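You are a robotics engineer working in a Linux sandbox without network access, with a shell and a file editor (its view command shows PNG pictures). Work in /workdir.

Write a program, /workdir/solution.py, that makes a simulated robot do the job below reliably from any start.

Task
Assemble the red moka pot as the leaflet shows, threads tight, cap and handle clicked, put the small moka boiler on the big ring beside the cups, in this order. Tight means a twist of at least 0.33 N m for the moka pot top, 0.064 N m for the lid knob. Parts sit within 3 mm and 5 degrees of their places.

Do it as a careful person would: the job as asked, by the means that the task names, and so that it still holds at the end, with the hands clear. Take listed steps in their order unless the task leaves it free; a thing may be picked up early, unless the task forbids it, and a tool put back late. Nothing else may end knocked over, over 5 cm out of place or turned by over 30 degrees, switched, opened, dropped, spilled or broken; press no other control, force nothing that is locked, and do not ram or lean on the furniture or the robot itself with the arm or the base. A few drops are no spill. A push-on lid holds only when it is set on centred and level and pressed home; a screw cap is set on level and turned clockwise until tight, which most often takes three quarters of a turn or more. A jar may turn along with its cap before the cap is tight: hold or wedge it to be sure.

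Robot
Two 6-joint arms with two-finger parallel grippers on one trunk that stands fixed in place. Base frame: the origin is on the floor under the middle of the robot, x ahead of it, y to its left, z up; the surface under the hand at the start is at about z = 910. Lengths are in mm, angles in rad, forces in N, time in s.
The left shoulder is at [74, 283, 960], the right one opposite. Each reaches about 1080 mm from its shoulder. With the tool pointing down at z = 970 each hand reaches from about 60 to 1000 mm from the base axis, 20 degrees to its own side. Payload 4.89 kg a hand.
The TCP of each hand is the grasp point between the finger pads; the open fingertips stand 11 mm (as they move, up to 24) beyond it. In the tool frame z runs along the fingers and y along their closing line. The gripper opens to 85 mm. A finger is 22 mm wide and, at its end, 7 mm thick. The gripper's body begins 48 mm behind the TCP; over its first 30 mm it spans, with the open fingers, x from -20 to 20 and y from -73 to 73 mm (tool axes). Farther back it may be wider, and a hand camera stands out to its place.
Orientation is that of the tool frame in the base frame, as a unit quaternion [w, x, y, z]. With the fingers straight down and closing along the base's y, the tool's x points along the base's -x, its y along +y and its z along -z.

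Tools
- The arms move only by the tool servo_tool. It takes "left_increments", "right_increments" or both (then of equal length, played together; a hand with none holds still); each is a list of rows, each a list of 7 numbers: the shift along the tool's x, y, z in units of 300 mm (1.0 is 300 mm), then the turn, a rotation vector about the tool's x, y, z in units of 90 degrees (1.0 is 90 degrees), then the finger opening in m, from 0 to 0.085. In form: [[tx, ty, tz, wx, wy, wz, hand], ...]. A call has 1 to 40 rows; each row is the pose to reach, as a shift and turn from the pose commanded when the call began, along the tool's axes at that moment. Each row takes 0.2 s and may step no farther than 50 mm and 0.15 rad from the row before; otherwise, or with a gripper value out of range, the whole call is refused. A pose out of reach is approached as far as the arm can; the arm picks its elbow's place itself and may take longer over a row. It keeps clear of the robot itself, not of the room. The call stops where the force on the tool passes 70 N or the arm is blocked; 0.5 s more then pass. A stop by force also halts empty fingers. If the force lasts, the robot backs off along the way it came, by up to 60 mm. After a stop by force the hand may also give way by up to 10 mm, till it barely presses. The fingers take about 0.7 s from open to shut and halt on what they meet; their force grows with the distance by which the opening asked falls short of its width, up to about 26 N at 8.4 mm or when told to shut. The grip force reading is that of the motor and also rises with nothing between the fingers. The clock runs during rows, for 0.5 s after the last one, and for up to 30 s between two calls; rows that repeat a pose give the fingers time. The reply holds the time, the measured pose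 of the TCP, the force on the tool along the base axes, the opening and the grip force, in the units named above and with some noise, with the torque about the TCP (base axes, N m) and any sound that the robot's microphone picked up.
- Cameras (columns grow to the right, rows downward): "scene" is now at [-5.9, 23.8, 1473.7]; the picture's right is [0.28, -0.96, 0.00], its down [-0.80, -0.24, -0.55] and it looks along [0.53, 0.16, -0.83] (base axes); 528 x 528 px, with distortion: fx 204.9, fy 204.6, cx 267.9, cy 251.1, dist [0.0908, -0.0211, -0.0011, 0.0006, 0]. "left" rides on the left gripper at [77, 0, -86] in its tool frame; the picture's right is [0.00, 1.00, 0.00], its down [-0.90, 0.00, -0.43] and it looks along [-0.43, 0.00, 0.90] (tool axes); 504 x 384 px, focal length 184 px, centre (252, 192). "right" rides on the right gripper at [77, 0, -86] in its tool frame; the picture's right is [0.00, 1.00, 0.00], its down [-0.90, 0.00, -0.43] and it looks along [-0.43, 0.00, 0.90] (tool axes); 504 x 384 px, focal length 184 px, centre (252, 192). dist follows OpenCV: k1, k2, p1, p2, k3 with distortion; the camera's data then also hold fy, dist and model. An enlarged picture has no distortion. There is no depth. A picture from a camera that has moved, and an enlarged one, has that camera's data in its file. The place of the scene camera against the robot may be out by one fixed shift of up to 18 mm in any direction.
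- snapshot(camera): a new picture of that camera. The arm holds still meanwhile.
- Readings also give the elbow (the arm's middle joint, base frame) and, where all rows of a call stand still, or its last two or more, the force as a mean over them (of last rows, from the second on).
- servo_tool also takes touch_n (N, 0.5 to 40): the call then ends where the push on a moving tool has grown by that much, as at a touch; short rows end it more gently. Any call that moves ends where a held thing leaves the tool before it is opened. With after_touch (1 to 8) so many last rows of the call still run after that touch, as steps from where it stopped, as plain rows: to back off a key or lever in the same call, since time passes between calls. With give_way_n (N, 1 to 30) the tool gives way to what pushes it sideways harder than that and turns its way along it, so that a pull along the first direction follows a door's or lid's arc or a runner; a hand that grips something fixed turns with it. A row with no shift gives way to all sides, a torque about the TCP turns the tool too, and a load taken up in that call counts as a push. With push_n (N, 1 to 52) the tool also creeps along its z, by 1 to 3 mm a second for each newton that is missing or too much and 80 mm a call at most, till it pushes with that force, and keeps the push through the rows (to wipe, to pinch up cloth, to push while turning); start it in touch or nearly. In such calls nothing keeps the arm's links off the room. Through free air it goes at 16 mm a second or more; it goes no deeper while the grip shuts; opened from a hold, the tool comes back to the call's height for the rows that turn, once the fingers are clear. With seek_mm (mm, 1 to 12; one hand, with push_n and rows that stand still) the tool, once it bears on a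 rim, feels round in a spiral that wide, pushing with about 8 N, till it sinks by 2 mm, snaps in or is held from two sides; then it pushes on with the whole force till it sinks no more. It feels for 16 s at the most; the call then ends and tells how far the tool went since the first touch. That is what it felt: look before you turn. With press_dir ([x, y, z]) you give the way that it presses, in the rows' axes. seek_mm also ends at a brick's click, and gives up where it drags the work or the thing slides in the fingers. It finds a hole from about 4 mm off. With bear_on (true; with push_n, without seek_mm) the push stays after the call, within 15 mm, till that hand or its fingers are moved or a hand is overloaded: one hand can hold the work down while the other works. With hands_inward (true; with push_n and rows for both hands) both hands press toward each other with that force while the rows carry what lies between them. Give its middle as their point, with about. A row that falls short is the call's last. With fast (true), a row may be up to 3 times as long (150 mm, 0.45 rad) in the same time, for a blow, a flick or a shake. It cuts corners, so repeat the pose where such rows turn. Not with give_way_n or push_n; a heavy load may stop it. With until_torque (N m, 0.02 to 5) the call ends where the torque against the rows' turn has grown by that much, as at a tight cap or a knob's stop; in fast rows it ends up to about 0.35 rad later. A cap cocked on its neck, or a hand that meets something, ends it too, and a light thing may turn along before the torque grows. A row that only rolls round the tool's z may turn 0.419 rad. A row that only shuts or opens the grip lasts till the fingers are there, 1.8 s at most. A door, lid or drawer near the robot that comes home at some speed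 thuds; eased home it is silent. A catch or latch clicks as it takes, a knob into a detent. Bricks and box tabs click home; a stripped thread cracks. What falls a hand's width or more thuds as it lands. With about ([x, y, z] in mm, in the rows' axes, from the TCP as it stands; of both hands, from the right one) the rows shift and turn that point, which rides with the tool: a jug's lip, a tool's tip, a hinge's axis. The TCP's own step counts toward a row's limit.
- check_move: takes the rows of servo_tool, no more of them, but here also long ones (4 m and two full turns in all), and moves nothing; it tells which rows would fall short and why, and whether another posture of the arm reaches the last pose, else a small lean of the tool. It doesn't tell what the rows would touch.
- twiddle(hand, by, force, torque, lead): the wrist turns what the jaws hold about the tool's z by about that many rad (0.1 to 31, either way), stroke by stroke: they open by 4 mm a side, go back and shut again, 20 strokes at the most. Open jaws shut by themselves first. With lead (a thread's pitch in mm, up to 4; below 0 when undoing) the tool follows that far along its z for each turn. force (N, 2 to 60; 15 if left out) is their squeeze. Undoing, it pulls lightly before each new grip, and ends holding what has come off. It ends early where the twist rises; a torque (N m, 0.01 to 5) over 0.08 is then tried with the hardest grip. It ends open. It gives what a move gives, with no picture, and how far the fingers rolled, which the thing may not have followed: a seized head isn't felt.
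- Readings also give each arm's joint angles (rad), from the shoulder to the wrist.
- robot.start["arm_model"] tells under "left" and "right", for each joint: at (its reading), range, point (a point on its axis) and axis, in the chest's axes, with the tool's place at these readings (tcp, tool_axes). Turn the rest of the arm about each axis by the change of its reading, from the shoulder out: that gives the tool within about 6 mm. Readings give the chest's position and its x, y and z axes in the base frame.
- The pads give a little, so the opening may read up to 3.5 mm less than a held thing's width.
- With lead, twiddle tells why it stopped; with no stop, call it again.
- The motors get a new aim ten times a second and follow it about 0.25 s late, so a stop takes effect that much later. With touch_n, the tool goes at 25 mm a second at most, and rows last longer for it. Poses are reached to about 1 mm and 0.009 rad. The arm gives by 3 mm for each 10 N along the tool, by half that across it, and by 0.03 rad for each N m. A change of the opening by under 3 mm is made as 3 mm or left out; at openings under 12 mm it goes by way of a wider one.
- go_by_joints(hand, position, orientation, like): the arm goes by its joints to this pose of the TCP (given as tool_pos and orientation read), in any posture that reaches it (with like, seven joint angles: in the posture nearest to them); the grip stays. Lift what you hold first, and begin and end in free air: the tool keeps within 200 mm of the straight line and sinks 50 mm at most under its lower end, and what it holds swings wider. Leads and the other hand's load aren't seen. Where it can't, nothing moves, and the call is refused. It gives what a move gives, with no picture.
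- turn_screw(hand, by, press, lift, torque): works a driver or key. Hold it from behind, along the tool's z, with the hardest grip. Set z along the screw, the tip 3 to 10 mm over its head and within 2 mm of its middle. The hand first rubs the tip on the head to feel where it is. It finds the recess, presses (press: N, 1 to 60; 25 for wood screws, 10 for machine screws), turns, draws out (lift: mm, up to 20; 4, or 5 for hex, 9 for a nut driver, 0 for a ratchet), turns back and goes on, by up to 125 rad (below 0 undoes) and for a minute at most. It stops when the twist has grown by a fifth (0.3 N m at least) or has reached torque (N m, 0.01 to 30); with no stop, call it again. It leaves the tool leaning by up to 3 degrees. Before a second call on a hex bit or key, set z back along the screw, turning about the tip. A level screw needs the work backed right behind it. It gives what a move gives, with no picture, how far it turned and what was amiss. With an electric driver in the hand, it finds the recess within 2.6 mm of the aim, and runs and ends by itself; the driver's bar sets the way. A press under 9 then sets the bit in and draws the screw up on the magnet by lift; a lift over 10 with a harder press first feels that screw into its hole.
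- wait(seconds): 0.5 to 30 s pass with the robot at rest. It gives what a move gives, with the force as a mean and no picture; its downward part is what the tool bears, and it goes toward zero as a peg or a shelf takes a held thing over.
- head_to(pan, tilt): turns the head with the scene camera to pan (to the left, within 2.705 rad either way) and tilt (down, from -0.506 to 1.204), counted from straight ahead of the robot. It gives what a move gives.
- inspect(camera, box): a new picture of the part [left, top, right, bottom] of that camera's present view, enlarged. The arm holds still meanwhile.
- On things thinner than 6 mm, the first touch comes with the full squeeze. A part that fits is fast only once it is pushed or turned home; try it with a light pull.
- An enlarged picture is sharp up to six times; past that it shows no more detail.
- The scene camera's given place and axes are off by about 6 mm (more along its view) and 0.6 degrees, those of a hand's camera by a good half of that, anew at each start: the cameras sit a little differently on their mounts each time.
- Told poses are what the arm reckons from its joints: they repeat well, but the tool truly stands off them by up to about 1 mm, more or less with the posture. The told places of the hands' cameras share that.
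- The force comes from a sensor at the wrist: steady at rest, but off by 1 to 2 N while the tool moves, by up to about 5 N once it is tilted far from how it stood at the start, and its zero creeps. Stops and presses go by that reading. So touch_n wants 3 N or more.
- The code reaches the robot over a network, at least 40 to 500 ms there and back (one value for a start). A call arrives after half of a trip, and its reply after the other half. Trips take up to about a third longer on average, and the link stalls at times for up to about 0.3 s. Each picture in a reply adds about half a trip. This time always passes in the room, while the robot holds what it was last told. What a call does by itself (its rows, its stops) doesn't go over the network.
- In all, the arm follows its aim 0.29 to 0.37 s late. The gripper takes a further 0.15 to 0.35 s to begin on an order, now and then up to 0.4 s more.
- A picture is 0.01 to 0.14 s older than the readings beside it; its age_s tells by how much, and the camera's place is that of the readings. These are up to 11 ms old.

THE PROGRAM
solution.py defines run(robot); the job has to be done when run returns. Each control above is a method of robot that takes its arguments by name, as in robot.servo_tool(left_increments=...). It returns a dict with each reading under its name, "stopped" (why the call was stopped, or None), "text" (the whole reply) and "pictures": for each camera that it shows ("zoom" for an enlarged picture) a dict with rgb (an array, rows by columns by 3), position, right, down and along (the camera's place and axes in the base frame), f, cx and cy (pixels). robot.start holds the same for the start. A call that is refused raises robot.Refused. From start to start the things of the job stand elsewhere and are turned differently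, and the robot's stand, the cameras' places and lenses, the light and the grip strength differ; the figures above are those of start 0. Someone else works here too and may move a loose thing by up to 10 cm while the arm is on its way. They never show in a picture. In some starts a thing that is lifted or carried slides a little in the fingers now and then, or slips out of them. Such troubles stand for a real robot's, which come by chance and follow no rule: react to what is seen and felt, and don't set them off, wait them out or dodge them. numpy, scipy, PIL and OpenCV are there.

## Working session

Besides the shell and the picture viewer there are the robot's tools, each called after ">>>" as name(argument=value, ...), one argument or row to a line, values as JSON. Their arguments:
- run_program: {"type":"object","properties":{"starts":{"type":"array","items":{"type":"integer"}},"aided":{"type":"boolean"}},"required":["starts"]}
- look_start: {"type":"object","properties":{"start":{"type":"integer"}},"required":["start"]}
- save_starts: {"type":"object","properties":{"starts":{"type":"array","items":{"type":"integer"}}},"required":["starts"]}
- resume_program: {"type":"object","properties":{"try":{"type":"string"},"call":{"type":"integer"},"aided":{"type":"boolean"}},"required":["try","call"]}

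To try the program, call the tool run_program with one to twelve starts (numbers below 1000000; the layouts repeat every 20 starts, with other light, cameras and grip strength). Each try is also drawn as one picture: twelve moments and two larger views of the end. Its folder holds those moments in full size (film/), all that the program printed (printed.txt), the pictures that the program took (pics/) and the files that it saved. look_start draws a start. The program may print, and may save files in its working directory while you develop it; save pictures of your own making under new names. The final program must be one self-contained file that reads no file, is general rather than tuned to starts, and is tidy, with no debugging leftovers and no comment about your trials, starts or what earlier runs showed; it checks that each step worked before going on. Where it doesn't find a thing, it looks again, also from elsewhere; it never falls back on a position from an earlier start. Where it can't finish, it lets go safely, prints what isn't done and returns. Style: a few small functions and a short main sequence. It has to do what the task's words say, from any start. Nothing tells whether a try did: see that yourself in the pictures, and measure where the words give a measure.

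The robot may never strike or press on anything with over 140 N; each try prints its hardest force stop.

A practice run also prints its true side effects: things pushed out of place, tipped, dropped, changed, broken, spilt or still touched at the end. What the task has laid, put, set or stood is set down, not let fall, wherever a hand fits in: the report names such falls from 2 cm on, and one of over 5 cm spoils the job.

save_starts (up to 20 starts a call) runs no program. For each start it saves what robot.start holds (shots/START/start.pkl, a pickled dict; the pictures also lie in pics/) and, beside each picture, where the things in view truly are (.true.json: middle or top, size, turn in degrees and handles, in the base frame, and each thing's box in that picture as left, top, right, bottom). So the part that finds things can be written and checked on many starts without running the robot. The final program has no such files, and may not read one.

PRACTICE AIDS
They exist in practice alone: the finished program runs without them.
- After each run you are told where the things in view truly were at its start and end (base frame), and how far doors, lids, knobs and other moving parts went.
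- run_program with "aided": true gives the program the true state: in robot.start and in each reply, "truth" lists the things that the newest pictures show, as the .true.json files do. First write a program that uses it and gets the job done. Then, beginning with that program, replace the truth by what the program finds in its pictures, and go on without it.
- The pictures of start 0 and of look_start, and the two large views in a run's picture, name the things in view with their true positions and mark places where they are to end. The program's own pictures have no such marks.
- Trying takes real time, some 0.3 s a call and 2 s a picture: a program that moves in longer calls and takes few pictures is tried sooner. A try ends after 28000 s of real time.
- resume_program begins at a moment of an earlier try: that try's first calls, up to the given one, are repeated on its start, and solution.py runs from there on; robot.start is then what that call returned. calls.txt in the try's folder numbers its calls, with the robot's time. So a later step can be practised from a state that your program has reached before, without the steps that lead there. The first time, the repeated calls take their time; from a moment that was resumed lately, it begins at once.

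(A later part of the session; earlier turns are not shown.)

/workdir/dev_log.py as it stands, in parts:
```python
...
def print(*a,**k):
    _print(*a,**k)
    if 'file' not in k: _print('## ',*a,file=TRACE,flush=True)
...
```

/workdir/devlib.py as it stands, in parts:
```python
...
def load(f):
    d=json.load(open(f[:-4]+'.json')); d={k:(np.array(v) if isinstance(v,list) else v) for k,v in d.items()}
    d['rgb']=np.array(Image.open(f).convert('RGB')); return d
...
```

```bash
cd /workdir; cat fin/a_geometry.py fin/b_shapes.py fin/d_parts.py fin/e_scene.py
```

```text
"""Assembles the red moka pot and stands it on the big hob ring beside the cups.

Things are found by fitting their edges to pictures from the hand cameras. Lengths are in mm,
angles in rad, forces in N and torques in N m.
"""
import itertools
import math
from dataclasses import dataclass

import cv2
import numpy as np
from scipy.optimize import least_squares
from scipy.spatial import ConvexHull
from scipy.spatial.transform import Rotation

COUNTER = 910.0
BOARD = COUNTER + 8
X, Y, Z = np.eye(3)
DOWN = np.diag([-1.0, 1.0, -1.0])


class Trouble(Exception):
    """A step did not go as it should."""


# ---------------------------------------------------------------- geometry

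def length(v):
    return float(np.linalg.norm(v))


def unit(v):
    return np.asarray(v, float) / max(length(v), 1e-12)


def turn(vector):
    return Rotation.from_rotvec(vector).as_matrix()


def turn_vector(R):
    return Rotation.from_matrix(R).as_rotvec()


def swing(a, b):
    """The shortest turn that takes direction a to direction b."""
    normal = np.cross(a, b)
    return turn(unit(normal) * math.atan2(length(normal), np.dot(a, b)))


def pointing(direction=-Z, yaw=0.0):
    """Tool orientation with the fingers along direction; at yaw 0 the camera is on the robot's side."""
    return swing(-Z, direction) @ turn(Z * yaw) @ DOWN


def circle(count):
    """Unit vectors evenly round the z axis."""
    angles = (np.arange(count) + 0.5) * math.tau / count
    return np.c_[np.cos(angles), np.sin(angles), np.zeros(count)]


class Pose:
    """A place and an orientation; calling it maps points out of its frame."""

    def __init__(self, p=(0, 0, 0), R=np.eye(3)):
        self.p, self.R = np.array(p, float), R
        self.axis = R[:, 2]
        self.tilt = math.acos(min(1, max(-1, R[2, 2])))

    def __call__(self, points):
        return self.p + np.asarray(points, float) @ self.R.T

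    def __matmul__(self, other):
        return Pose(self(other.p), self.R @ other.R)

    def __add__(self, shift):
        return Pose(self.p + shift, self.R)

    def inverse(self):
        return Pose(-self.R.T @ self.p, self.R.T)

    def upright(self):
        return Pose(self.p, swing(self.axis, Z) @ self.R)

    def back(self, distance):
        return self + self.axis * -distance


# ---------------------------------------------------------------- shapes

def segment(a, b, weight, step):
    """Points, tangents and weights along a straight edge."""
    size = length(b - a)
    count = max(1, round(size / step))
    points = a + (np.arange(count)[:, None] + 0.5) / count * (b - a)
    return points, np.tile((b - a) / size, (count, 1)), np.full(count, weight * size / count)


class Turned:
    """Solid of revolution; its section lists (radius, height, how well an edge shows there)."""

    def __init__(self, *section):
        self.section = np.array(section, float)
        self.corners = np.concatenate([r * circle(16) + z * Z for r, z, _ in section])
        radius, height = self.section[:, :2].max(0)
        mask = np.zeros((int(height * 4) + 4, int(radius * 4) + 4), np.uint8)
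        cv2.fillPoly(mask, [np.round((self.section[:, :2] * 4 + [0, 1]) * 16).astype(np.int32)], 1, shift=4)
        self.mask = cv2.erode(mask, np.ones((3, 3), np.uint8)).astype(bool)

    def inside(self, Q):
        rows, columns = self.mask.shape
        return self.mask[np.clip((Q[..., 2] * 4 + 1.5).astype(int), 0, rows - 1),
                         np.minimum((np.hypot(Q[..., 0], Q[..., 1]) * 4 + 0.5).astype(int), columns - 1)]

    def edges(self, eye, step):
        for r, z, weight in self.section[self.section[:, 2] > 0]:
            ring = circle(max(12, round(math.tau * r / step)))
            yield r * ring + z * Z, np.cross(Z, ring), np.full(len(ring), weight * math.tau * r / len(ring))
        for (r0, z0, _), (r1, z1, _) in zip(self.section, self.section[1:]):
            if z1 > z0 + 3:
                cosine = (r0 + (r1 - r0) / (z1 - z0) * (eye[2] - z0)) / max(length(eye[:2]), 1e-6)
                for side in (1, -1) if abs(cosine) < 0.95 else ():
                    angle = math.atan2(eye[1], eye[0]) + side * math.acos(cosine)
                    out = np.array([math.cos(angle), math.sin(angle), 0])
                    yield segment(r0 * out + z0 * Z, r1 * out + z1 * Z, 1, step)


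class Block:
    """Convex prism: a profile in (x, z) drawn out to +-half along y; crease weighs its inner edges."""

    def __init__(self, profile, half, crease=0.5, bevel=0.0, weight=1.0):
        outer = np.array(profile, float)
        inner = outer - bevel * np.sign(outer - outer.mean(0))
        hull = ConvexHull([(x, side * y, z) for points, y in ((outer, half - bevel), (inner, half))
                           for x, z in points for side in (-1, 1)])
        self.corners, self.planes = hull.points, hull.equations
        self.faces = np.unique(self.planes.round(4), axis=0)
        self.weights = (0, weight, weight * crease)
        self.lines = [(i, j, *hull.points[np.delete(hull.simplices[i], k)])
                      for i, others in enumerate(hull.neighbors) for k, j in enumerate(others)
                      if i < j and self.planes[i, :3] @ self.planes[j, :3] < 0.999]

    def inside(self, Q):
        return (Q @ self.faces[:, :3].T + self.faces[:, 3]).max(-1) < -0.15

    def edges(self, eye, step):
        front = (self.planes[:, :3] @ eye + self.planes[:, 3] > 0).astype(int)
        for i, j, a, b in self.lines:
            if self.weights[front[i] + front[j]]:
                yield segment(a, b, self.weights[front[i] + front[j]], step)


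def box(x0, x1, z0, z1, half, **look):
    return Block([(x0, z0), (x1, z0), (x1, z1), (x0, z1)], half, **look)


class Wire:
    """Straight edges that hide nothing."""

    def __init__(self, *corners):
        self.corners = np.array(corners, float)

    def inside(self, Q):
        return np.zeros(Q.shape[:-1], bool)

    def edges(self, eye, step):
        return (segment(a, b, 1, step) for a, b in zip(self.corners, self.corners[1:]))


class Shape:
    """Solids, each with its pose in one frame; hiders cover edges but show none of their own."""

    def __init__(self, *solids, hiders=()):
        self.solids = [s if isinstance(s, tuple) else (s, Pose()) for s in solids]
        self.hiders = self.solids + list(hiders)
        self.corners = np.concatenate([at(solid.corners) for solid, at in self.solids])
        low, high = self.corners.min(0), self.corners.max(0)
        self.size, self.height = (high - low).max(), high[2]
        self.middle = np.r_[self.solids[0][1](self.solids[0][0].corners).mean(0)[:2], (low[2] + high[2]) / 2]
        self.extent = max(length(at(solid.corners).max(0) - low) for solid, at in self.hiders)

    def placed(self, pose):
        return [(solid, pose @ at) for solid, at in self.solids]

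    def outline(self, eye, count):
        """Points, tangents and weights of the edges that an eye sees."""
        P, T, W = map(np.concatenate, zip(*(
            (at(points), tangents @ at.R.T, weights) for solid, at in self.solids
            for points, tangents, weights in solid.edges(at.inverse()(eye), 3 * self.size / count))))
        rays = (eye - P) / np.linalg.norm(eye - P, axis=1, keepdims=True)
        Q = P[:, None] + rays[:, None] * np.arange(1, min(self.extent, 110), 1.2)[:, None]
        seen = ~np.any([solid.inside(at.inverse()(Q)).any(1) for solid, at in self.hiders], 0)
        return P[seen], T[seen], W[seen]


# ---------------------------------------------------------------- the parts

def around(height, aside=0.0, angles=np.arange(24) * math.tau / 24):
    """Holds from above on a round part: poses of the point between the fingertips."""
    return [Pose(R=turn(Z * angle)) @ Pose([0, aside, height], DOWN) for angle in angles]


def across(height, play=(0, -0.25, 0.25, -0.5, 0.5)):
    """Holds from above that leave the pot's handle and spout free."""
    return around(height, angles=[side + angle for side in (0, math.pi) for angle in play])


@dataclass(eq=False)
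class Thing:
    name: str
    shape: Shape
    colour: tuple = None    # a point on it, and the least and most of View.colours there
    holds: list = None
    width: float = 0        # between the fingers
    seat: Pose = Pose()     # in the finished pot, from the boiler's foot
    host: "Thing" = None    # the part that takes it
    entered: float = 0      # its foot sinks below this height only if it goes in
    lean: float = 0.35      # most lean of the hand with which it can still be put in
    squeeze: float = 10
    loose: float = 0        # how much higher it sits before it is screwed or pressed home
    rests: tuple = (0, math.pi / 2, math.pi)    # tilts at which it can lie, the usual one first
    keyed: bool = False     # whether its turn about its own axis shows


STEEL = (-2, -0.08, -0.2), (0.6, 0.1, 0.1)
TOP_BODY = Turned((29, 0, 0), (31.5, 0, 0.5), (31.5, 22, 0), (30.5, 23, 1), (33.5, 81, 1), (31.6, 81, 1),
                  (28.5, 23, 0), (10, 23, 0), (5.9, 63.5, 1), (5.1, 65.3, 2), (0, 65.3, 0), (0, 19, 0), (29, 19, 0))
TOP_POST = box(31, 46.4, 53.5, 59.3, 6.4), box(38, 43, 59.3, 72.5, 2.5, weight=2)

BOILER = Thing(
    "boiler",
    Shape(Turned((0, 0, 0), (34.7, 1.5, 0.5), (35, 26, 0), (33.8, 36, 0), (31.1, 46, 0.7), (28, 46, 0),
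                 (28, 56, 0), (27, 58, 1), (25.4, 57.8, 1), (25, 44, 0), (32, 26, 0), (32, 3, 0), (0, 3, 0))),
    ((0, 0, 45), (-2, -0.08, -0.15), (-0.1, 0.1, 0.12)), around(48), 56)
FUNNEL = Thing(
    "funnel",
    Shape(Turned((0, 0, 0), (4, 0, 1), (4, 20, 0), (24.7, 30, 1), (24.7, 50.5, 0), (27, 50.5, 0), (27.2, 51.7, 1),
                 (22.7, 51.7, 1), (22.4, 34, 0), (19.5, 30.5, 0.3), (2.9, 22, 2), (0, 20, 0))),
    ((0, 0, 42), *STEEL), around(48.5), 54, Pose(Z * 8), BOILER, 22, lean=0.65,
    rests=(0, 0.97, 1.47, math.pi))
SIEVE = Thing(
    "sieve",
    Shape(Turned((0, 0, 0), (21.1, 0, 0.5), (21.2, 17.2, 1), (19.3, 16.8, 1), (19.3, 2, 0.5), (0, 2, 0))),
    ((0, 0, 10), *STEEL), around(12), 43, Pose(Z * 40), FUNNEL, 55)
PAD = Thing(
    "coffee pad",
    Shape(Turned((0, 0, 0), (16.2, 0, 0), (18.4, 2, 1), (18.4, 11, 1), (16.2, 13, 0.5), (0, 13, 0))),
    ((0, 0, 9), (-1.1, 0.2, 0.05), (-0.1, 0.4, 0.25)), around(8), 37, Pose(Z * 43), SIEVE, 56,
    squeeze=2, rests=(0, math.pi / 2))
GASKET = Thing(
    "gasket",
    Shape(Turned((18.8, 0, 0.5), (21.5, 0, 0), (21.5, 2, 0), (27, 2, 0.7), (27.2, 5.8, 1), (18.9, 5.8, 1),
                 (17.8, 2.2, 0.7))),
    ((22.5, 0, 5), (0, -0.08, -0.15), (0.8, 0.08, 0.04)), around(2.5, aside=20.6), 12.5, Pose(Z * 57.5),
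    FUNNEL, 62, lean=0.2, rests=(0, math.pi))
FILTER = Thing(
    "filter disc",
    Shape(Turned((0, 0, 0), (17.5, 0, 0.5), (17.5, 3, 0), (26.5, 3, 0.3), (26.5, 4.6, 1), (0, 4.6, 0))),
    ((0, 0, 4), *STEEL), around(1.6), 53, Pose(Z * 60.5), GASKET, 66, lean=0.2, rests=(0, math.pi))
TOP = Thing(
    "top", Shape(TOP_BODY, *TOP_POST),
    ((0, 0, 55), (-3, 0.2, -0.2), (0.5, 2, 0.3)), across(59), 66.8, Pose(Z * 47), BOILER, 56.5, squeeze=16,
    loose=5, keyed=True)
CAP = Thing(
    "cap",
    Shape(Turned((6.5, 0, 1), (9.8, 0.2, 1), (9.8, 14, 1), (7.8, 16, 1), (0, 16, 0), (0, 11, 0), (6.5, 11, 0))),
    ((0, 0, 9), (-1.5, -0.1, 0.25), (0.8, 0.25, 1.2)), around(9), 20, Pose(Z * 102), TOP, 109, lean=0.2,
    loose=2)
HANDLE = Thing(
    "handle",
    Shape(box(-5.9, 9.1, 0, 15.5, 8, crease=0.3, weight=2),
          box(-3.1, 3.1, 15.5, 15.6, 3.1, crease=0), box(-3.1, 3.1, -0.1, 0, 3.1, crease=0),
          Block([(10, 15), (10, 4), (14, 1.7), (25, 1.7), (25, 13.5)], 7.8, 0, 1.2),
          Block([(15, 13.9), (15, -42), (26.6, -43.5), (27.2, -41), (28.8, 9), (26, 13.3)], 7.8, 0, 1.2)),
    ((21, 0, -10), (-1.42, -0.08, -0.3), (-0.2, 0.08, 0.02)),
    [Pose([21.3, 5.5 * side, -30], np.c_[-Z, -side * X, side * Y]) for side in (1, -1)],
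    13.5, Pose([40.5, 0, 106.3]), TOP, 113, lean=0.2, loose=1.7, rests=(-math.pi / 2, math.pi / 2), keyed=True)
LID = Thing(
    "lid",
    Shape(Turned((0, 0, 0), (29.5, 0, 0.5), (29.5, 6.5, 0), (34, 6.5, 0.7), (34, 9, 1), (20, 13, 0),
                 (2.5, 14.5, 0), (2.5, 24, 2), (0, 24, 0))),
    ((10, 0, 13), *STEEL), around(3), 68, Pose(Z * 121.5), TOP, 125.5, lean=0.55, rests=(0, 2.7))
KNOB = Thing(
    "knob",
    Shape(Turned((0, 0, 0), (8.8, 0.3, 1), (9, 11, 0), (12, 13, 1), (12, 19.2, 1), (10, 21.1, 1), (0, 21, 0))),
    ((0, 0, 14), (-3, -0.08, -0.3), (-0.1, 0.08, 0.02)), around(12), 24, Pose(Z * 136), LID, 142.5, lean=0.55,
    loose=3, rests=(0, 1.38, math.pi))
PARTS = BOILER, FUNNEL, SIEVE, PAD, GASKET, FILTER, TOP, CAP, HANDLE, LID, KNOB

SOCKET_HOLDS = [Pose([6.5, 0, 3], turn(Z * angle) @ DOWN) for angle in (math.pi, 0)]
SOCKET_WIDTH = 16

CUP = Shape(Turned((0, 0, 0), (17, 0, 0), (27, 12, 0), (30, 28, 0), (30.5, 55, 0.5), (29, 56.5, 1), (26.8, 55.3, 1),
                   (26, 28, 0), (20, 10, 0), (0, 6, 0)))
CUPS = [Thing("cup", CUP, rests=(0,)) for _ in range(2)]
RING = Shape(Turned((110.3, 0, 1), (114.2, 0, 1)))
LEAFLET = Thing("leaflet", Shape(*[(box(19 * k - 5, 160, 0, 33.2 * (k + 1), 210), Pose(-210 * Y)) for k in range(8)]))
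LEAFLET_CORNER = Shape(Wire((0, -100, 0), (0, 0, 0), (58, 0, 100)), Wire((0, 0, 0), (193, 0, 0), (193, -50, 0)))


def assembly(parts):
    """The pot as it is with these parts put together."""
    shape = Shape(*(solid for part in parts for solid in part.shape.placed(part.seat)))
    if TOP in parts:
        return Thing("pot", shape, ((0, 0, 90), *TOP.colour[1:]), across(100, (0,)), TOP.width, squeeze=TOP.squeeze,
                     rests=(0,), keyed=True)
    return Thing("pot", shape, None, BOILER.holds, BOILER.width, rests=(0,))


def among(part, parts):
    """The part's shape, with the other parts at their seats hiding its edges."""
    return Shape(*part.shape.solids, hiders=[solid for other in parts if other is not part
                                             for solid in other.shape.placed(part.seat.inverse() @ other.seat)])


# ---------------------------------------------------------------- the counter

class Scene:
    """Top view of the counter: its boards, the things found on it and clutter that was not recognised."""
    ORIGIN, STEP, SIZE = np.array([150, -900]), 3, (300, 560)
    CLUTTER_TOP = COUNTER + 60

    def __init__(self):
        self.floor = np.full(self.SIZE, COUNTER, np.float32)
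        self.clutter = np.zeros(self.SIZE, np.float32)
        self.things = {}

    def map_surfaces(self, views):
        """Boards show by their colour; the counter is bare where the views agree on its pattern."""
        size, bare = (2 * self.SIZE[0], 2 * self.SIZE[1]), 0
        for level in (COUNTER, BOARD):
            grid, total, squares, count = plane_grid(self.ORIGIN, size, level, self.STEP / 2), 0, 0, 0
            for view in views:
                grey, seen = view.colours(grid)[..., 0], view.sees(grid, 10)
                pattern = grey - smooth(grey, 3)
                pattern *= seen / np.sqrt(smooth(pattern ** 2, 3) + 1e-6)
                total, squares, count = total + pattern, squares + pattern ** 2, count + seen
            bare = np.maximum(bare, smooth(total ** 2 - squares, 3) / (smooth(squares * (count - 1), 3) + 0.1))
        self.clutter = np.clip((0.65 - bare[::2, ::2]) / 0.4, 0, 1).astype(np.float32)
        grid, wood = plane_grid(self.ORIGIN, self.SIZE, BOARD, self.STEP), 0
        for view in views:
            colours = view.colours(grid)
            wooden = ((colours > (-0.8, 0.06, 0.04)) & (colours < (0.6, 0.21, 0.25))).all(-1)
            wood = wood + view.sees(grid) * (wooden - 0.5)
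        mask = cv2.morphologyEx((wood > 0).astype(np.uint8), cv2.MORPH_OPEN, np.ones((7, 7)))
        for contour in cv2.findContours(mask, cv2.RETR_EXTERNAL, cv2.CHAIN_APPROX_SIMPLE)[0]:
            if cv2.contourArea(contour) * self.STEP ** 2 > 120 ** 2:
                cv2.fillConvexPoly(self.floor, cv2.convexHull(contour), BOARD)

    def cells(self, points):
        return np.clip(np.round((points[..., :2] - self.ORIGIN) / self.STEP), 0, np.array(self.SIZE) - 1).astype(int)

    def lookup(self, image, points):
        cells = self.cells(points)
        return image[cells[..., 0], cells[..., 1]]

    def heights(self, without=(), margin=3):
        """Height of everything known, each thing widened by margin."""
        image = self.floor.copy()
        for thing, pose in self.things.items():
            for solid, at in thing.shape.placed(pose) if thing not in without else ():
                corners, layer = at(solid.corners), np.zeros_like(image)
                hull = cv2.convexHull(self.cells(corners)[:, ::-1].astype(np.int32))
                image = np.maximum(image, cv2.fillConvexPoly(layer, hull, float(corners[:, 2].max())))
        width = 2 * round(margin / self.STEP) + 1
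        return cv2.dilate(image, cv2.getStructuringElement(cv2.MORPH_ELLIPSE, (width, width)))

    def ceiling(self):
        """The height above which a hand may move fast."""
        return np.maximum(self.heights(margin=18), self.CLUTTER_TOP) + 20

    def vacant(self, thing, pose):
        """Whether the thing could lie there, on the counter and not inside another."""
        middle = pose(thing.shape.middle)
        return COUNTER - 6 < pose(thing.shape.corners)[:, 2].min() < BOARD + 13 and all(
            length((at(other.shape.middle) - middle)[:2]) > min(thing.shape.size, other.shape.size, 70) * 0.6
            for other, at in self.things.items() if other is not thing)

    def overlap(self, heights, points):
        return float((self.lookup(heights, points) - points[:, 2]).max())

    def crowding(self, points):
        """How far, from 0 to 1, the points reach into clutter."""
        return float((self.lookup(self.clutter, points) * (self.CLUTTER_TOP - points[:, 2]) / 60).max(initial=0))

    def free_spot(self, near):
        """The place next to near that has the most level, bare room round it."""
        heights = self.heights()
        taken = (self.clutter > 0.5) | (heights > self.floor + 9) | (cv2.erode(heights, np.ones((3, 3))) < heights - 4)
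        room = cv2.distanceTransform((~taken).astype(np.uint8), cv2.DIST_L2, 5) * self.STEP
        grid = plane_grid(self.ORIGIN, self.SIZE, 0, self.STEP) + self.floor[..., None] * Z
        merit = np.minimum(room, 70) - 0.12 * np.linalg.norm(grid - near, axis=-1)
        return grid[np.unravel_index(merit.argmax(), self.SIZE)]
```

```bash
cd /workdir; cat fin/c_vision.py fin/g_search.py dev_log.py rs.sh mk2.sh
```

```text
# ---------------------------------------------------------------- pictures

def finger_reach(opening):
    """How far the fingertips stand beyond the TCP."""
    return math.sqrt(57.1 ** 2 - ((opening - 13) / 2) ** 2) - 33.4


def smooth(image, sigma):
    return cv2.GaussianBlur(image, (0, 0), sigma)


def pick_pixels(image, uv):
    return cv2.remap(image, uv.astype(np.float32), None, cv2.INTER_LINEAR)


def edge_image(rgb):
    """Thin edges, each pixel holding their strength and doubled direction as a 2-vector."""
    image = smooth(np.log(rgb.astype(np.float32) + 30), 0.9)
    tensor = (((cv2.Sobel(image, -1, 1, 0) + 1j * cv2.Sobel(image, -1, 0, 1)) / 8) ** 2).mean(-1)
    slope, angle = np.sqrt(abs(tensor)), np.angle(tensor) / 2
    v, u = np.indices(slope.shape, np.float32)
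    du, dv = np.cos(angle), np.sin(angle)
    before, after = (cv2.remap(slope, u + k * du, v + k * dv, cv2.INTER_LINEAR) for k in (-1, 1))
    noise = np.percentile(slope, 30)
    weight = np.clip((slope - 2.5 * noise) / (slope + 2 * noise + 0.008), 0, 1) / np.maximum(abs(du), abs(dv))
    on = (weight > 0) & (slope >= before) & (slope > after)
    peak = 0.5 * (before - after) / np.minimum(before - 2 * slope + after, -1e-9)
    u, v, value = (u + peak * du)[on], (v + peak * dv)[on], (weight * np.exp(2j * angle))[on]
    edges = np.zeros(slope.shape, np.complex64)
    for x, y in itertools.product((np.floor(u), np.floor(u) + 1), (np.floor(v), np.floor(v) + 1)):
        at = np.clip(y, 0, len(edges) - 1).astype(int), np.clip(x, 0, edges.shape[1] - 1).astype(int)
        np.add.at(edges, at, value * (1 - abs(u - x)) * (1 - abs(v - y)))
    edges[:2] = edges[-2:] = edges[:, :2] = edges[:, -2:] = 0
    return np.dstack([edges.real, edges.imag])


class View:
    """A picture with its camera. mount corrects the told camera pose; white is the counter's log colour."""

    def __init__(self, picture, mount, white=0.0, hand=None):
        axes = np.c_[picture["right"], picture["down"], picture["along"]]
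        self.eye, self.axes = picture["position"] + axes @ mount[:3], axes @ turn(mount[3:6])
        self.f, self.centre = picture["f"], np.array([picture["cx"], picture["cy"]]) - 0.5
        self.rgb, self.white, self.hand, self.maps = picture["rgb"], white, hand, {}

    def project(self, P):
        d = (P - self.eye) @ self.axes
        return d[..., :2] / np.maximum(d[..., 2:], 1) * self.f + self.centre

    def on_plane(self, uv, z):
        d = np.concatenate([(uv - self.centre) / self.f, np.ones_like(uv[..., :1])], -1) @ self.axes.T
        return self.eye + d * (z - self.eye[2]) / d[..., 2:]

    def sees(self, P, margin=2):
        uv = self.project(P)
        return ((uv >= margin) & (uv <= np.array(self.rgb.shape[1::-1]) - 1 - margin)).all(-1)

    def scale(self, P):
        """Pixels to the mm at P."""
        return self.f / max((P - self.eye) @ self.axes[:, 2], 1)

    def colours(self, P):
        """Brightness, redness and yellowness at a grid of points, against the counter's."""
        if "colours" not in self.maps:
            r, g, b = (np.log(smooth(self.rgb, 1.5) + 5.0) - self.white).transpose(2, 0, 1)
            self.maps["colours"] = np.dstack([(r + g + b) / 3, r - g, g - b]).astype(np.float32)
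        return pick_pixels(self.maps["colours"], self.project(P))

    def edges(self, blur):
        """The edge image, spread by about blur pixels, and the spread taken."""
        if "edges" not in self.maps:
            self.maps["edges"] = edge_image(self.rgb)
        blur = round(1.4 ** round(math.log(max(blur, 0.75), 1.4)), 2)
        if blur not in self.maps:
            edges = smooth(self.maps["edges"], blur) * np.float32(math.hypot(blur, 0.4) * 2.5)
            self.maps[blur] = edges / np.maximum(1, np.linalg.norm(edges, axis=-1, keepdims=True))
        return self.maps[blur], blur

    def behind_fingers(self, P):
        hidden = np.zeros(len(P), bool)
        if self.hand:
            tool, opening = self.hand
            eye, rays = tool.inverse()(self.eye), (P - self.eye) @ tool.R
            for side in (-1, 1):
                corners = np.array([[-12, side * (opening / 2 - 0.3), -70],
                                    [12, side * (opening / 2 + 16), finger_reach(opening) + 1]])
                t = np.sort((corners[:, None] - eye) / rays, 0)
                hidden |= t[0].max(1) < np.minimum(t[1].min(1), 1)
        return hidden


class Outline:
    """The edges that views should show of a shape, for rating poses near one pose.

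    The columns of basis are the shifts and turns that a row of amounts is counted in.
    """

    def __init__(self, shape, views, pose, basis=np.eye(6)[:, :3], count=48):
        self.pivot, self.basis = pose(shape.middle + Z * shape.height / 5), basis
        self.seen, self.total = [], 1e-6
        for view in views:
            P, T, W = shape.outline(pose.inverse()(view.eye), count)
            P, T = pose(P), T @ pose.R.T
            shown = view.sees(P) & ~view.behind_fingers(P)
            if shown.sum() >= 3:
                self.add(view, P[shown], T[shown], W[shown])

    def add(self, view, P, T, W):
        uv = view.project(P)
        tangents = view.project(P + T) - uv
        sizes = np.linalg.norm(tangents, axis=1) + 1e-9
        normals = tangents[:, ::-1] * [1, -1] / sizes[:, None]
        W = W * np.minimum(1, sizes / view.scale(self.pivot))
        wanted = np.c_[normals[:, 0] ** 2 - normals[:, 1] ** 2, 2 * normals.prod(1)] * W[:, None]
        nudged = P + 1e-3 * (self.basis.T[:, None, :3] + np.cross(self.basis.T[:, None, 3:], P - self.pivot))
        slopes = ((view.project(nudged) - uv) * normals).sum(-1).T * 1e3
        self.seen.append((view, P - self.pivot, normals, wanted, slopes))
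        self.total += W.sum()

    def moves(self, amounts):
        steps = amounts @ self.basis.T
        return self.pivot + steps[:, :3], turn(steps[:, 3:])

    def matches(self, amounts, blur, offsets=(0,)):
        """For each view: how well its edges match at the outline's points and beside them."""
        pivots, turns = self.moves(amounts)
        for view, P, normals, wanted, slopes in self.seen:
            edges, pixels = view.edges(blur * view.scale(self.pivot))
            uv = view.project(P @ turns.transpose(0, 2, 1) + pivots[:, None])
            yield [(pick_pixels(edges, uv + k * pixels * normals) * wanted).sum(-1) / self.total
                   for k in offsets], slopes / pixels

    def score(self, amounts, blur):
        return sum((here.sum(1) for (here,), _ in self.matches(amounts, blur)), np.zeros(len(amounts)))

    def climb(self, amounts, blur, prior):
        """One Gauss-Newton step toward a better score, drawn weakly toward prior."""
        stiffness = np.tile(0.02 * np.eye(len(prior)), (len(amounts), 1, 1))
        pull = 0.004 * (prior - amounts)
        for sides, slopes in self.matches(amounts, blur, (-1, 0, 1)):
            before, here, after = np.maximum(sides, 0)
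            stiffness += ((before + here + after)[..., None] * slopes).transpose(0, 2, 1) @ slopes
            pull += 2 * (after - before) @ slopes
        return amounts + np.linalg.solve(stiffness, pull[..., None])[..., 0]


def fit(shape, views, pose, spread, axes=None, blur=1.5, fine=0.15, starts=32):
    """The pose near the given one at which the shape's edges best match the views, and its score (0 to 1).

    spread: how far off the pose may be, as three shifts and three turns along axes (its own if left out).
    """
    spread = np.array(spread, float)
    free = spread > 0
    basis = (np.kron(np.eye(2), pose.R if axes is None else axes) * spread)[:, free]
    nearby = np.minimum(1, np.array([1, 1, 1.5, 0.04, 0.04, 0.04])[free] / spread[free])
    random, prior = np.random.default_rng(0), np.zeros(free.sum())
    for count, scatter, coarse, steps in ((30 * starts, 1, 0.6, 12), (starts, nearby, 0.25, 10), (1, 0, 0, 4)):
        outline = Outline(shape, views, pose, basis)

        def best(amounts, blur, count):
            merit = outline.score(amounts, blur) - 0.002 * ((amounts - prior) ** 2).sum(1)
            return amounts[np.argsort(-merit)[:count]]

        amounts = best(random.normal(size=(count, len(prior))) * scatter, blur, starts)
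        amounts[-1] = 0
        for width in np.geomspace(max(fine, blur * coarse), fine, steps):
            amounts = outline.climb(amounts, width, prior)
        amounts = best(amounts, fine, 1)
        (pivot,), (R,) = outline.moves(amounts)
        pose, prior = Pose(pivot, R) @ (pose + -outline.pivot), prior - amounts[0]
    return pose, float(outline.score(amounts, fine)[0])


def nearest_views(views, points, count=5):
    views = [view for view in views if view.sees(points).mean() > 0.8]
    return sorted(views, key=lambda view: length(view.eye - points.mean(0)) / view.f)[:count]


def coloured(views, points, low, high):
    """Which of the points have a colour within these bounds in at least half of the views."""
    colours = np.array([view.colours(points[None])[0] for view in views])
    return ((colours > low) & (colours < high)).all(-1).mean(0) >= 0.5


def search(shape, views, area, rests, levels, colour=None, tile=64):
    """Likely poses, best first, of a shape that lies in one of the equally tilted rests on one of the levels."""
    cell = np.mgrid[:tile:4, :tile:4].reshape(2, -1).T + 2 - tile / 2
    shifts = np.concatenate([np.c_[cell, np.full(len(cell), z - levels[0])] for z in levels])
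    probe, found, poses = colour[0] if colour else shape.middle, [], []
    height = levels[0] + ((probe - shape.corners) @ rests[0][2]).max()
    for x, y in itertools.product(*(np.arange(low + tile / 2, high + tile / 2, tile) for low, high in area)):
        centre = np.array([x, y, height])
        near = nearest_views(views, centre + (shape.corners - probe) @ rests[0].T, 4)
        tried = shifts[coloured(near, centre + shifts, *colour[1:])] if colour and near else shifts
        for R in rests if len(near) >= 2 and len(tried) else ():
            pose = Pose(centre - R @ probe, R)
            scores = Outline(shape, near, pose, count=24).score(tried, 2.2)
            found.append((scores.max(), pose + tried[scores.argmax()]))
    for _, pose in sorted(found, key=lambda entry: -entry[0]):
        if sum(length(pose(shape.middle) - other(shape.middle)) < 15 for other in poses) < min(len(rests), 3):
            poses.append(pose)
            yield pose


# ---------------------------------------------------------------- camera calibration

def plane_grid(origin, size, z, step=1):
    return np.dstack([*(np.indices(size) * step + np.reshape(origin, (2, 1, 1))), np.full(size, z)])


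def counter_colour(pictures):
    """Log colour of the stone: the brighter, least red part of what the pictures show."""
    pixels = np.log(np.concatenate([smooth(p["rgb"], 2)[::6, ::6].reshape(-1, 3) for p in pictures]) + 5.0)
    pixels = pixels[pixels.mean(1) > np.percentile(pixels.mean(1), 40)]
    redness = pixels[:, 0] - pixels[:, 1]
    return np.median(pixels[redness <= np.median(redness)], 0)


def speckles(view, grid):
    """The counter's pattern as seen from above, and where it is bare stone."""
    rgb = cv2.remap(view.rgb, view.project(grid).astype(np.float32), None, cv2.INTER_CUBIC).astype(np.float32)
    grey, soft, seen = np.log(rgb.mean(-1) + 20), smooth(rgb, 3) + 10, view.sees(grid)
    tint = np.log(soft[..., 0] / soft[..., 2])
    stone = cv2.erode((abs(tint - np.percentile(tint[seen], 35)) < 0.15).astype(np.uint8), np.ones((19, 19)))
    inside = cv2.erode(seen.astype(np.uint8), np.ones((47, 47)), borderValue=0)
    return smooth(grey, 0.9) - smooth(grey, 6), stone & inside


def match_speckles(first, second, mask):
    """Pairs of grid places at which two such patterns show the same speckle."""
    corners, pairs = cv2.goodFeaturesToTrack(first, 150, 0.01, 14, mask=mask, blockSize=11), []
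    for u, v in [] if corners is None else corners[:, 0].astype(int):
        match = cv2.matchTemplate(second[v - 22:v + 23, u - 22:u + 23], first[v - 9:v + 10, u - 9:u + 10],
                                  cv2.TM_CCOEFF_NORMED)
        j, i = np.unravel_index(match.argmax(), match.shape)
        if match[j, i] > 0.88 and 0 < min(i, j) and max(i, j) < 26:
            dj, di = (0.5 * (a - c) / (a - 2 * b + c) for a, b, c in (match[j - 1:j + 2, i], match[j, i - 1:i + 2]))
            pairs.append([v, u, v + j - 13 + dj, u + i - 13 + di])
    return np.reshape(pairs, (-1, 2, 2))


def calibrate(pictures):
    """The error of a hand camera's mount that makes its pictures of the counter agree."""
    x, sigma = np.zeros(7), np.array([3, 3, 3, 0.006, 0.006, 0.006, 1])
    eyes = np.array([picture["position"][:2] for picture in pictures])
    origin, size = eyes.min(0) - 250, tuple((np.ptp(eyes, axis=0) + 500).astype(int))

    def misfit(x, scale):
        views, z = [View(picture, x) for picture in pictures], COUNTER + x[6]
        gaps = np.concatenate([(views[i].on_plane(a, z) - views[j].on_plane(b, z))[:, :2].ravel()
                               for i, j, a, b in pairs]) / scale
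        return np.r_[np.sign(gaps) * np.sqrt(np.log1p(gaps ** 2)), x / sigma]

    for scales in ((3, 1), (1, 0.4)):
        views, z, pairs = [View(picture, x) for picture in pictures], COUNTER + x[6], []
        flat = [speckles(view, plane_grid(origin, size, z)) for view in views]
        for i, j in itertools.combinations(range(len(views)), 2):
            places = match_speckles(flat[i][0], flat[j][0], flat[i][1] & flat[j][1]) + origin
            places = np.dstack([places, np.full((len(places), 2), z)])
            pairs.append((i, j, views[i].project(places[:, 0]), views[j].project(places[:, 1])))
        for scale in scales:
            x = least_squares(misfit, x, x_scale=sigma, args=(scale,)).x
    return x[:6]


# ---------------------------------------------------------------- finding things

AREA = (260, 940), (-450, 640)
SURVEY = {  # place of the tool, its outward tilt and its yaw
    "left": [(400, 540, 1260, 0, 0), (500, 480, 1230, 0, 0), (650, 490, 1260, 0, 0), (580, 420, 1240, 0, 1.5),
             (420, 460, 1260, 0, 1.5), (620, 300, 1150, -0.4, 0), (480, 300, 1150, 0.4, 0), (540, 250, 1100, 0, -2.2),
             (520, 150, 1230, 0, -1.5), (640, 130, 1230, 0, 0), (450, 130, 1230, 0, 0), (480, -130, 1230, 0, 0)],
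    "right": [(420, -400, 1280, 0, 0), (560, -420, 1280, 0, 0), (470, -270, 1240, 0, 0), (520, -100, 1230, 0, 1.5),
              (540, 50, 1100, 0, 2.2), (480, 50, 1150, 0.4, 0), (580, 30, 1150, -0.4, 0), (520, -50, 1230, 0, -1.5),
              (680, -100, 1230, 0, 0), (765, -60, 1250, 0.3, 0), (780, -250, 1250, 0.3, 0), (700, -300, 1250, 0, 0)]}
SEEN = 0.28     # least score at which a shape counts as seen
SURE = 0.36


def best(fits):
    return max(fits, key=lambda entry: entry[1], default=(None, 0))


def fit_thing(thing, views, pose, spread=3, tilt=0.15, shape=None, **options):
    """fit, for a thing that may be turned any way about its axis; the top's post tells its turn."""
    shape = shape or thing.shape
    if thing.keyed and thing is not HANDLE:
        pose = fit(shape, views, pose, (spread, spread, 3, tilt, tilt, 0), **options)[0]
        post = Shape(*(solid for solid in shape.solids if isinstance(solid[0], Block)), hiders=shape.hiders)
        turned = [pose @ Pose(R=turn(Z * angle)) for angle in np.arange(60) * math.tau / 60]
        outlines = [Outline(post, views, at, count=16) for at in turned]
        pose = turned[np.argmax([outline.score(np.zeros((1, 3)), 1.2)[0] * outline.total for outline in outlines])]
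    return fit(shape, views, pose, (spread, spread, 3, tilt, tilt, 0.1 * thing.keyed), **options)


def sightings(thing, views, area, tilts, by_colour=True):
    """Poses at which the views may show the thing, with their scores."""
    levels = (COUNTER + 1, BOARD, BOARD + 8) if thing.shape.height < 8 else (COUNTER + 1, BOARD)
    for tilt in tilts:
        count = 24 if math.sin(abs(tilt)) > 0.1 else 1
        rests = [turn(Z * k * math.tau / count) @ turn(X * tilt) for k in range(count)]
        for pose in itertools.islice(search(thing.shape, views, area, rests, levels, by_colour and thing.colour), 8):
            yield fit_thing(thing, nearest_views(views, pose(thing.shape.corners)), pose, blur=2, fine=0.5, starts=8)


def flat_sightings(shape, views, area, yaws, level):
    """The same for a shape that stands level at a known height."""
    for pose in itertools.islice(search(shape, views, area, [turn(Z * yaw) for yaw in yaws], (level,)), 10):
        yield fit(shape, nearest_views(views, pose(shape.corners)), pose, (3, 3, 1, 0, 0, 0.05 * (len(yaws) > 1)),
                  blur=2, fine=0.5, starts=8)


def find(scene, things, views, area, tumbled=(), by_colour=True):
    """Books the things where the views show them; where several fit one place, the best fit takes it."""
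    seen = {}
    for thing in things:
        if thing.shape not in seen:
            seen[thing.shape] = [*sightings(thing, views, area, thing.rests if thing in tumbled else thing.rests[:1],
                                            by_colour)]
    found = [(score, thing, pose) for thing in things for pose, score in seen[thing.shape]]
    for thing in things:
        scene.things.pop(thing, None)
    for score, thing, pose in sorted(found, key=lambda entry: -entry[0]):
        if score > (SURE if thing in tumbled else SEEN) and thing not in scene.things and scene.vacant(thing, pose):
            scene.things[thing] = pose


import pickle, time, sys, traceback
np.set_printoptions(precision=2, suppress=True, linewidth=200)
NAMES={'boiler':'small moka boiler','pot':'small moka boiler','funnel':'moka pot funnel','sieve':'sieve insert','coffee pad':'coffee pad','gasket':'rubber gasket','filter disc':'filter disc','top':'moka pot top','cap':'splash cap','handle':'moka pot handle','lid':'moka pot lid','knob':'lid knob'}
LOG=[]; TRUTH={}; WHEN={}; COUNT=[0,0,0]; TRACE=open('trace.txt','w'); T0=time.time()
def say(*a): print('  #',*a,file=TRACE,flush=True)
_print=print
def print(*a,**k):
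    _print(*a,**k)
    if 'file' not in k: _print('## ',*a,file=TRACE,flush=True)
class Spy:
    def __init__(s,robot): s.r=robot; s.start=robot.start; s.Refused=robot.Refused; s.note(robot.start)
    def note(s,r):
        t=r.get('truth') or []
        for x in (t['things'] if isinstance(t,dict) else t): TRUTH[x['name']]=x; WHEN[x['name']]=COUNT[1]
    def __getattr__(s,k):
        def call(**kw):
            r=getattr(s.r,k)(**kw); COUNT[1]+=1; s.note(r)
            if k=='inspect': r['pictures']['zoom']['n']=COUNT[0]; COUNT[0]+=1
            h=kw.get('camera') or ('left' if 'left_increments' in kw else 'right')
            e=' | '.join(x for x in r['text'].split('\n') if not x.startswith(('clock','left_','right_','chest','head pan')) and 'joints allow' not in x)
            if k=='servo_tool': print(COUNT[1],r['clock'],h[0],len(kw[h+'_increments']),' '.join(f'{a}={b}' for a,b in kw.items() if 'incr' not in a),r[h+'_tool_pos'],'F',r[h+'_ft_force'],'T',r[h+'_ft_torque'],'g',r[h+'_opening'],r[h+'_grasp_force'],'J6',r[h+'_joint angles'][-1],e[:150],file=TRACE,flush=True)
            else: print(COUNT[1],k,h,COUNT[0]-1,file=TRACE,flush=True)
            return r
        return call
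_init=View.__init__
def _vinit(self,picture,*a,**k): _init(self,picture,*a,**k); self.n=picture.get('n')
View.__init__=_vinit
def vdump(v): return dict(n=v.n,eye=v.eye,axes=v.axes,f=v.f,centre=v.centre,white=v.white,hand=v.hand and (v.hand[0].p,v.hand[0].R,v.hand[1]))
def record(kind,name,views,pose,score,**more):
    LOG.append(dict(kind=kind,name=name,views=[vdump(v) for v in views],p=pose.p,R=pose.R,score=score,call=COUNT[1],truth=TRUTH.get(NAMES.get(name,name)),**more))
    pickle.dump(LOG,open('log.pkl','wb'))
def tr(name):
    n=NAMES.get(name,name); t=TRUTH.get(n)
    return f"true {t['centre'][:2]} foot {t['centre'][2]-t['size'][2]/2} tilt {t['tilt']} yaw {t['yaw']}"+('' if WHEN[n]>=COUNT[1]-6 else ' (old)') if t else ''
_fit=fit
def fit(shape,views,pose,spread,axes=None,**k):
    q,sc=_fit(shape,views,pose,spread,axes,**k)
    if k.get('starts')!=8:
        f=sys._getframe(1); c=f.f_code.co_name; L=f.f_locals
        if c=='fit_thing': c=f.f_back.f_code.co_name
        thing=L.get('thing') or L.get('part') or HANDLE
        if c=='seat_of': thing=thing.host
        A=np.eye(3) if axes is None else axes
        say(f'{c} {thing.name} {sc:.2f} at',q.p.round(1),'d',(A.T@(q.p-pose.p)).round(1),'rot',np.degrees(A.T@turn_vector(q.R@pose.R.T)).round(1),f'tilt {math.degrees(q.tilt):.1f} yaw {math.degrees(math.atan2(q.R[1,0],q.R[0,0])):.0f}',tr(thing.name))
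        record(c,thing.name,views,q,sc,p0=pose.p,R0=pose.R,built=COUNT[2])
    return q,sc
_find=find
def find(scene,things,views,area,tumbled=(),by_colour=True):
    t=time.time(); _find(scene,things,views,area,tumbled,by_colour)
    if things: record('survey','all',views,Pose(),0,T=dict(TRUTH),things=[x.name for x in things],area=area,found={k.name:(v.p,v.R) for k,v in scene.things.items()})
    for x in things:
        q=scene.things.get(x); say('find',x.name,q and (q.p.round(1),round(math.degrees(q.tilt))),tr(x.name))
    say('find took',round(time.time()-t))
def traced(cls,name):
    f=getattr(cls,name)
    def g(self,*a,**k):
        if cls is Job: COUNT[2]=len(self.built)
        say('>',name,*[getattr(x,'name',getattr(x,'side','')) for x in a],f'real {time.time()-T0:.0f} cpu {time.process_time():.0f}')
        return f(self,*a,**k)
    setattr(cls,name,g)
for _n in ('install','take','put_in','sits','hand_over','click','screw','regrip','set_down','carry','look_for'): traced(Job,_n)
_release=Arm.release
def _rel(self,o): say('release',self.load[0].name,'foot',self.held().p.round(1),'tilt',round(math.degrees(self.held().tilt),1)); _release(self,o)
Arm.release=_rel
class Abort(BaseException): pass
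ATTEMPTS=4; OVER=[0]; STATE=None; HOOK=None
_over=Job.look_over
def _ov(self,*a,**k):
    OVER[0]+=1
    if OVER[0]>3: raise Abort('too many surveys')
    return _over(self,*a,**k)
Job.look_over=_ov
def key(t): return 'pot' if t.name=='pot' else ([*PARTS,*CUPS,LEAFLET].index(t))
_persist=Job.persist
def _ps(self,step,*a):
    global STATE
    tag=a[0].name.replace(' ','') if a else step.__name__
    if STATE:
        if tag!=STATE['tag']: return
        S=STATE; STATE=None; self.built=list(PARTS[:S['n']]); self.pot=assembly(self.built) if S['n']>1 else BOILER
        self.scene.floor,self.scene.clutter=S['floor'].astype(np.float32),S['clutter'].astype(np.float32)/255; self.ring=Pose(*S['ring'])
        for k,v in S['things'].items(): self.things[self.pot if k=='pot' else [*PARTS,*CUPS,LEAFLET][k]]=Pose(*v)
        for arm,(m,w,aim,asked) in zip(self.arms,S['arms']): arm.mount,arm.white,arm.aim,arm.asked=m,w,Pose(*aim),asked
        COUNT[1]=S['call']
        if HOOK: HOOK(self)
    if self.ring: pickle.dump(dict(tag=tag,call=COUNT[1],n=len(self.built),floor=self.scene.floor.astype(np.int16),clutter=(self.scene.clutter*255).astype(np.uint8),ring=(self.ring.p,self.ring.R),
        things={key(k):(v.p,v.R) for k,v in self.things.items()},arms=[(x.mount,x.white,(x.aim.p,x.aim.R),x.asked) for x in self.arms]),open(f'state_{tag}.pkl','wb'))
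    return _persist(self,step,*a)
Job.persist=_ps
_run=run
def run(robot):
    try: _run(Spy(robot))
    except Abort as e: print('abort',e)
    except Exception: print(traceback.format_exc()[-900:])
    print('real',round(time.time()-T0),'cpu',round(time.process_time()))

#!/bin/bash
# rs.sh RUN TAG [extra dev files]: builds a solution that goes on from that state
R=$1; T=$2; shift 2
python3 - <<P
import pickle,zlib,base64
b=open('runs/$R/state_$T.pkl','rb').read(); print('resume $R call',pickle.loads(b)['call'])
open('dev_state.py','w').write('import zlib,base64\nSTATE=pickle.loads(zlib.decompress(base64.b64decode(%r)))\n'%base64.b64encode(zlib.compress(b)))
P
./mk2.sh dev_log.py dev_state.py "$@"
#!/bin/bash
cat fin/[a-y]_*.py "$@" > solution.py; python3 -c "exec(open('solution.py').read())"
```

View /workdir/start0/pics/000_scene.png

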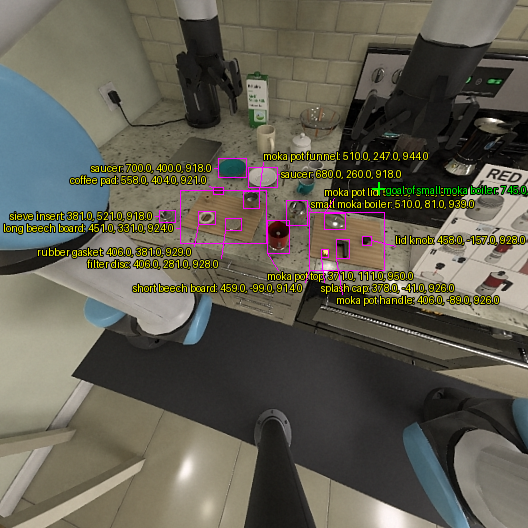

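```bash
cd /workdir; ls runs | tail -12; ls runs/037_start5 runs/037_start5/film; tail -12 runs/037_start5/trace.txt; cat runs/037_start5/printed.txt | head -20; ls pics shots | head -60
```

```text
032_start0
033_start0
034_start0
035_start0
035_start1
035_start2
035_start3
036_start1
037_start5
037_start6
037_start7
037_start8
runs/037_start5:
calls.txt
film
film.png
pics
printed.txt
solution.py
trace.txt

runs/037_start5/film:
00_0s.png
01_11s.png
02_17s.png
03_30s.png
04_45s.png
05_57s.png
06_64s.png
07_74s.png
08_95s.png
09_109s.png
10_118s.png
11_136s.png
76 119.2 r 4  [771.5, -46.5, 1251.2] F [0.6, -0.9, 0.1] T [0.08, 0.08, 0.05] g 85.3 0.1 J6 0.335 hardest press of base, trunk or arm so far: 41 N | stops so far: 2
77 inspect right 33
78 121.3 r 6  [786.5, -236.3, 1250.4] F [-0.3, 0.2, 0.2] T [-0.05, -0.03, 0.01] g 85.3 0.1 J6 0.073 hardest press of base, trunk or arm so far: 41 N | stops so far: 2
79 inspect right 34
80 123.0 r 4  [706.3, -285.7, 1250.4] F [0.3, 0.3, 0.6] T [-0.06, 0.08, 0.01] g 85.3 0.1 J6 0.002 hardest press of base, trunk or arm so far: 41 N | stops so far: 2
81 inspect right 35
82 133.6 r 21  [325.5, -648.6, 1278.5] F [0.0, 0.7, 0.6] T [-0.1, -0.01, 0.0] g 85.3 0.1 J6 -1.108 the right upper arm leant on something, up to 62 N | hardest press of base, trunk or arm so far: 41 N | stops so far: 3 | stopped in row 14 (right han
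##  stopped in row 14 (right hand): the arm was blocked; the commanded pose is now the measured one; trying again
83 134.7 l 2  [330.8, 599.7, 1299.7] F [0.8, 0.3, 0.1] T [-0.04, 0.11, -0.01] g 85.3 0.2 J6 -1.011 the right upper arm leant on something, up to 15 N | hardest press of base, trunk or arm so far: 41 N | stops so far: 3
84 135.8 r 2  [323.6, -650.6, 1279.6] F [0.6, 0.1, 0.2] T [-0.04, 0.11, -0.01] g 85.3 0.1 J6 -1.115 the right upper arm leant on something, up to 20 N | hardest press of base, trunk or arm so far: 41 N | stops so far: 3
##  abort too many surveys
##  real 128 cpu 23
stopped in row 14 (right hand): the arm was blocked; the commanded pose is now the measured one; trying again
stopped in row 14 (right hand): the arm was blocked; the commanded pose is now the measured one; trying again
stopped in row 14 (right hand): the arm was blocked; the commanded pose is now the measured one; trying again
abort too many surveys
real 128 cpu 23
pics:
cup2.png
leaf.png
map.png

shots:
0
1
10
11
12
13
14
15
16
17
18
19
2
3
4
5
6
7
8
9
```

View /workdir/runs/037_start5/film/11_136s.png

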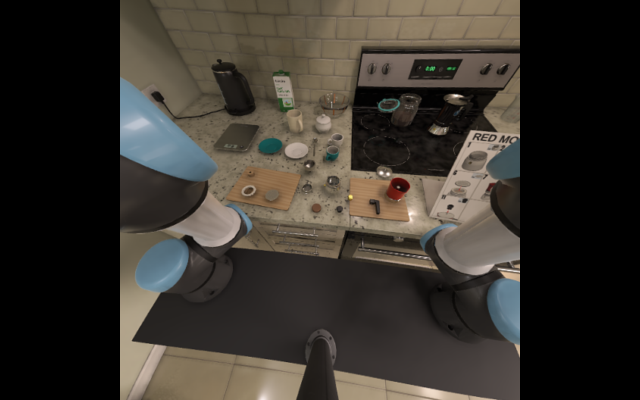

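```bash
cd /workdir; python3 - <<'E'
import pickle,numpy as np,json,glob
np.set_printoptions(precision=2,suppress=True,linewidth=200)
s=pickle.load(open('shots/5/start.pkl','rb'))
print(s.keys())
am=s['arm_model']
for k in am:
    print(k)
    v=am[k]
    if isinstance(v,dict):
        for kk,vv in v.items(): print('  ',kk,vv)
    else: print(v)
for i in range(20):
    t=json.load(open(glob.glob(f'shots/{i}/pics/*scene*.true.json')[0]))
    T=t['things'] if isinstance(t,dict) else t
    for x in T:
        if 'leaflet' in x['name']: print(i,x['name'],x.get('centre'),x.get('size'),x.get('yaw'))
E
```

```text
dict_keys(['stopped', 'text', 'clock', 'left_tool_pos', 'left_orientation', 'left_ft_force', 'left_ft_torque', 'left_opening', 'left_grasp_force', 'left_joint angles', 'left_elbow', 'right_tool_pos', 'right_orientation', 'right_ft_force', 'right_ft_torque', 'right_opening', 'right_grasp_force', 'right_joint angles', 'right_elbow', 'chest position', 'chest axes', 'head pan, tilt', 'pictures', 'arm_model'])
left
   at [0.08779, -0.07295, 0.0, 1.51721, 1.44461, 1.56853, 0.08866]
   range [[-2.96706, 2.96706], [-1.65806, 1.95477], [0.0, 0.0], [0.03491, 2.86234], [-1.15192, 4.76475], [-2.96706, 2.96706], [-3.05433, 3.05433]]
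   point [[60.0, 420.0, 0.0], [47.9, 282.5, 0.0], [47.9, 282.5, 0.0], [28.5, 415.7, 423.9], [415.9, 381.7, 473.4], [404.7, 255.2, 473.4], [504.4, 246.2, 373.4]]
   axis [[0.0, 0.0, -1.0], [0.0876, 0.9962, 0.0], [0.0, 0.0, 0.0], [0.0876, 0.9962, 0.0], [-0.0876, -0.9962, 0.0], [0.9962, -0.0876, 0.0005], [-0.0003, 0.0023, 1.0]]
   slides [False, False, False, False, False, False, False]
   tcp [504.4, 245.8, 231.4]
   tool_axes [[-1.0, -0.001, -0.0003], [-0.001, 1.0, -0.0023], [0.0003, -0.0023, -1.0]]
right
   at [0.30648, -0.07941, 0.0, 1.4296, 1.35088, 1.57045, 0.30631]
   range [[-2.96706, 2.96706], [-1.65806, 1.95477], [0.0, 0.0], [0.03491, 2.86234], [-1.15192, 4.76475], [-2.96706, 2.96706], [-3.05433, 3.05433]]
   point [[60.0, -420.0, 0.0], [18.4, -288.4, 0.0], [18.4, -288.4, 0.0], [25.8, -423.5, 423.7], [390.5, -308.1, 509.4], [352.2, -187.0, 509.4], [447.5, -156.8, 409.5]]
   axis [[0.0, 0.0, 1.0], [-0.3016, 0.9534, 0.0], [0.0, 0.0, 0.0], [-0.3016, 0.9534, 0.0], [0.3016, -0.9534, 0.0], [-0.9534, -0.3016, -0.0005], [0.0004, 0.0005, -1.0]]
   slides [False, False, False, False, False, False, False]
   tcp [447.6, -156.7, 267.4]
   tool_axes [[-1.0, -0.0001, -0.0004], [-0.0001, 1.0, 0.0005], [0.0004, 0.0005, -1.0]]
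2 moka pot leaflet [447.0, -516.0, 1043.0] [420.0, 193.0, 265.0] -100.0
3 moka pot leaflet [455.0, -537.0, 1043.0] [420.0, 193.0, 265.0] -99.0
6 moka pot leaflet [447.0, -472.0, 1043.0] [420.0, 193.0, 265.0] -98.0
7 moka pot leaflet [504.0, -577.0, 1043.0] [420.0, 193.0, 265.0] -95.0
8 moka pot leaflet [497.0, -618.0, 1043.0] [420.0, 193.0, 265.0] -98.0
10 moka pot leaflet [543.0, -541.0, 1043.0] [420.0, 193.0, 265.0] -98.0
11 moka pot leaflet [514.0, -539.0, 1043.0] [420.0, 193.0, 265.0] -98.0
13 moka pot leaflet [598.0, -461.0, 1043.0] [420.0, 193.0, 265.0] -98.0
15 moka pot leaflet [455.0, -626.0, 1043.0] [420.0, 193.0, 265.0] -100.0
18 moka pot leaflet [556.0, -497.0, 1043.0] [420.0, 193.0, 265.0] -96.0
```

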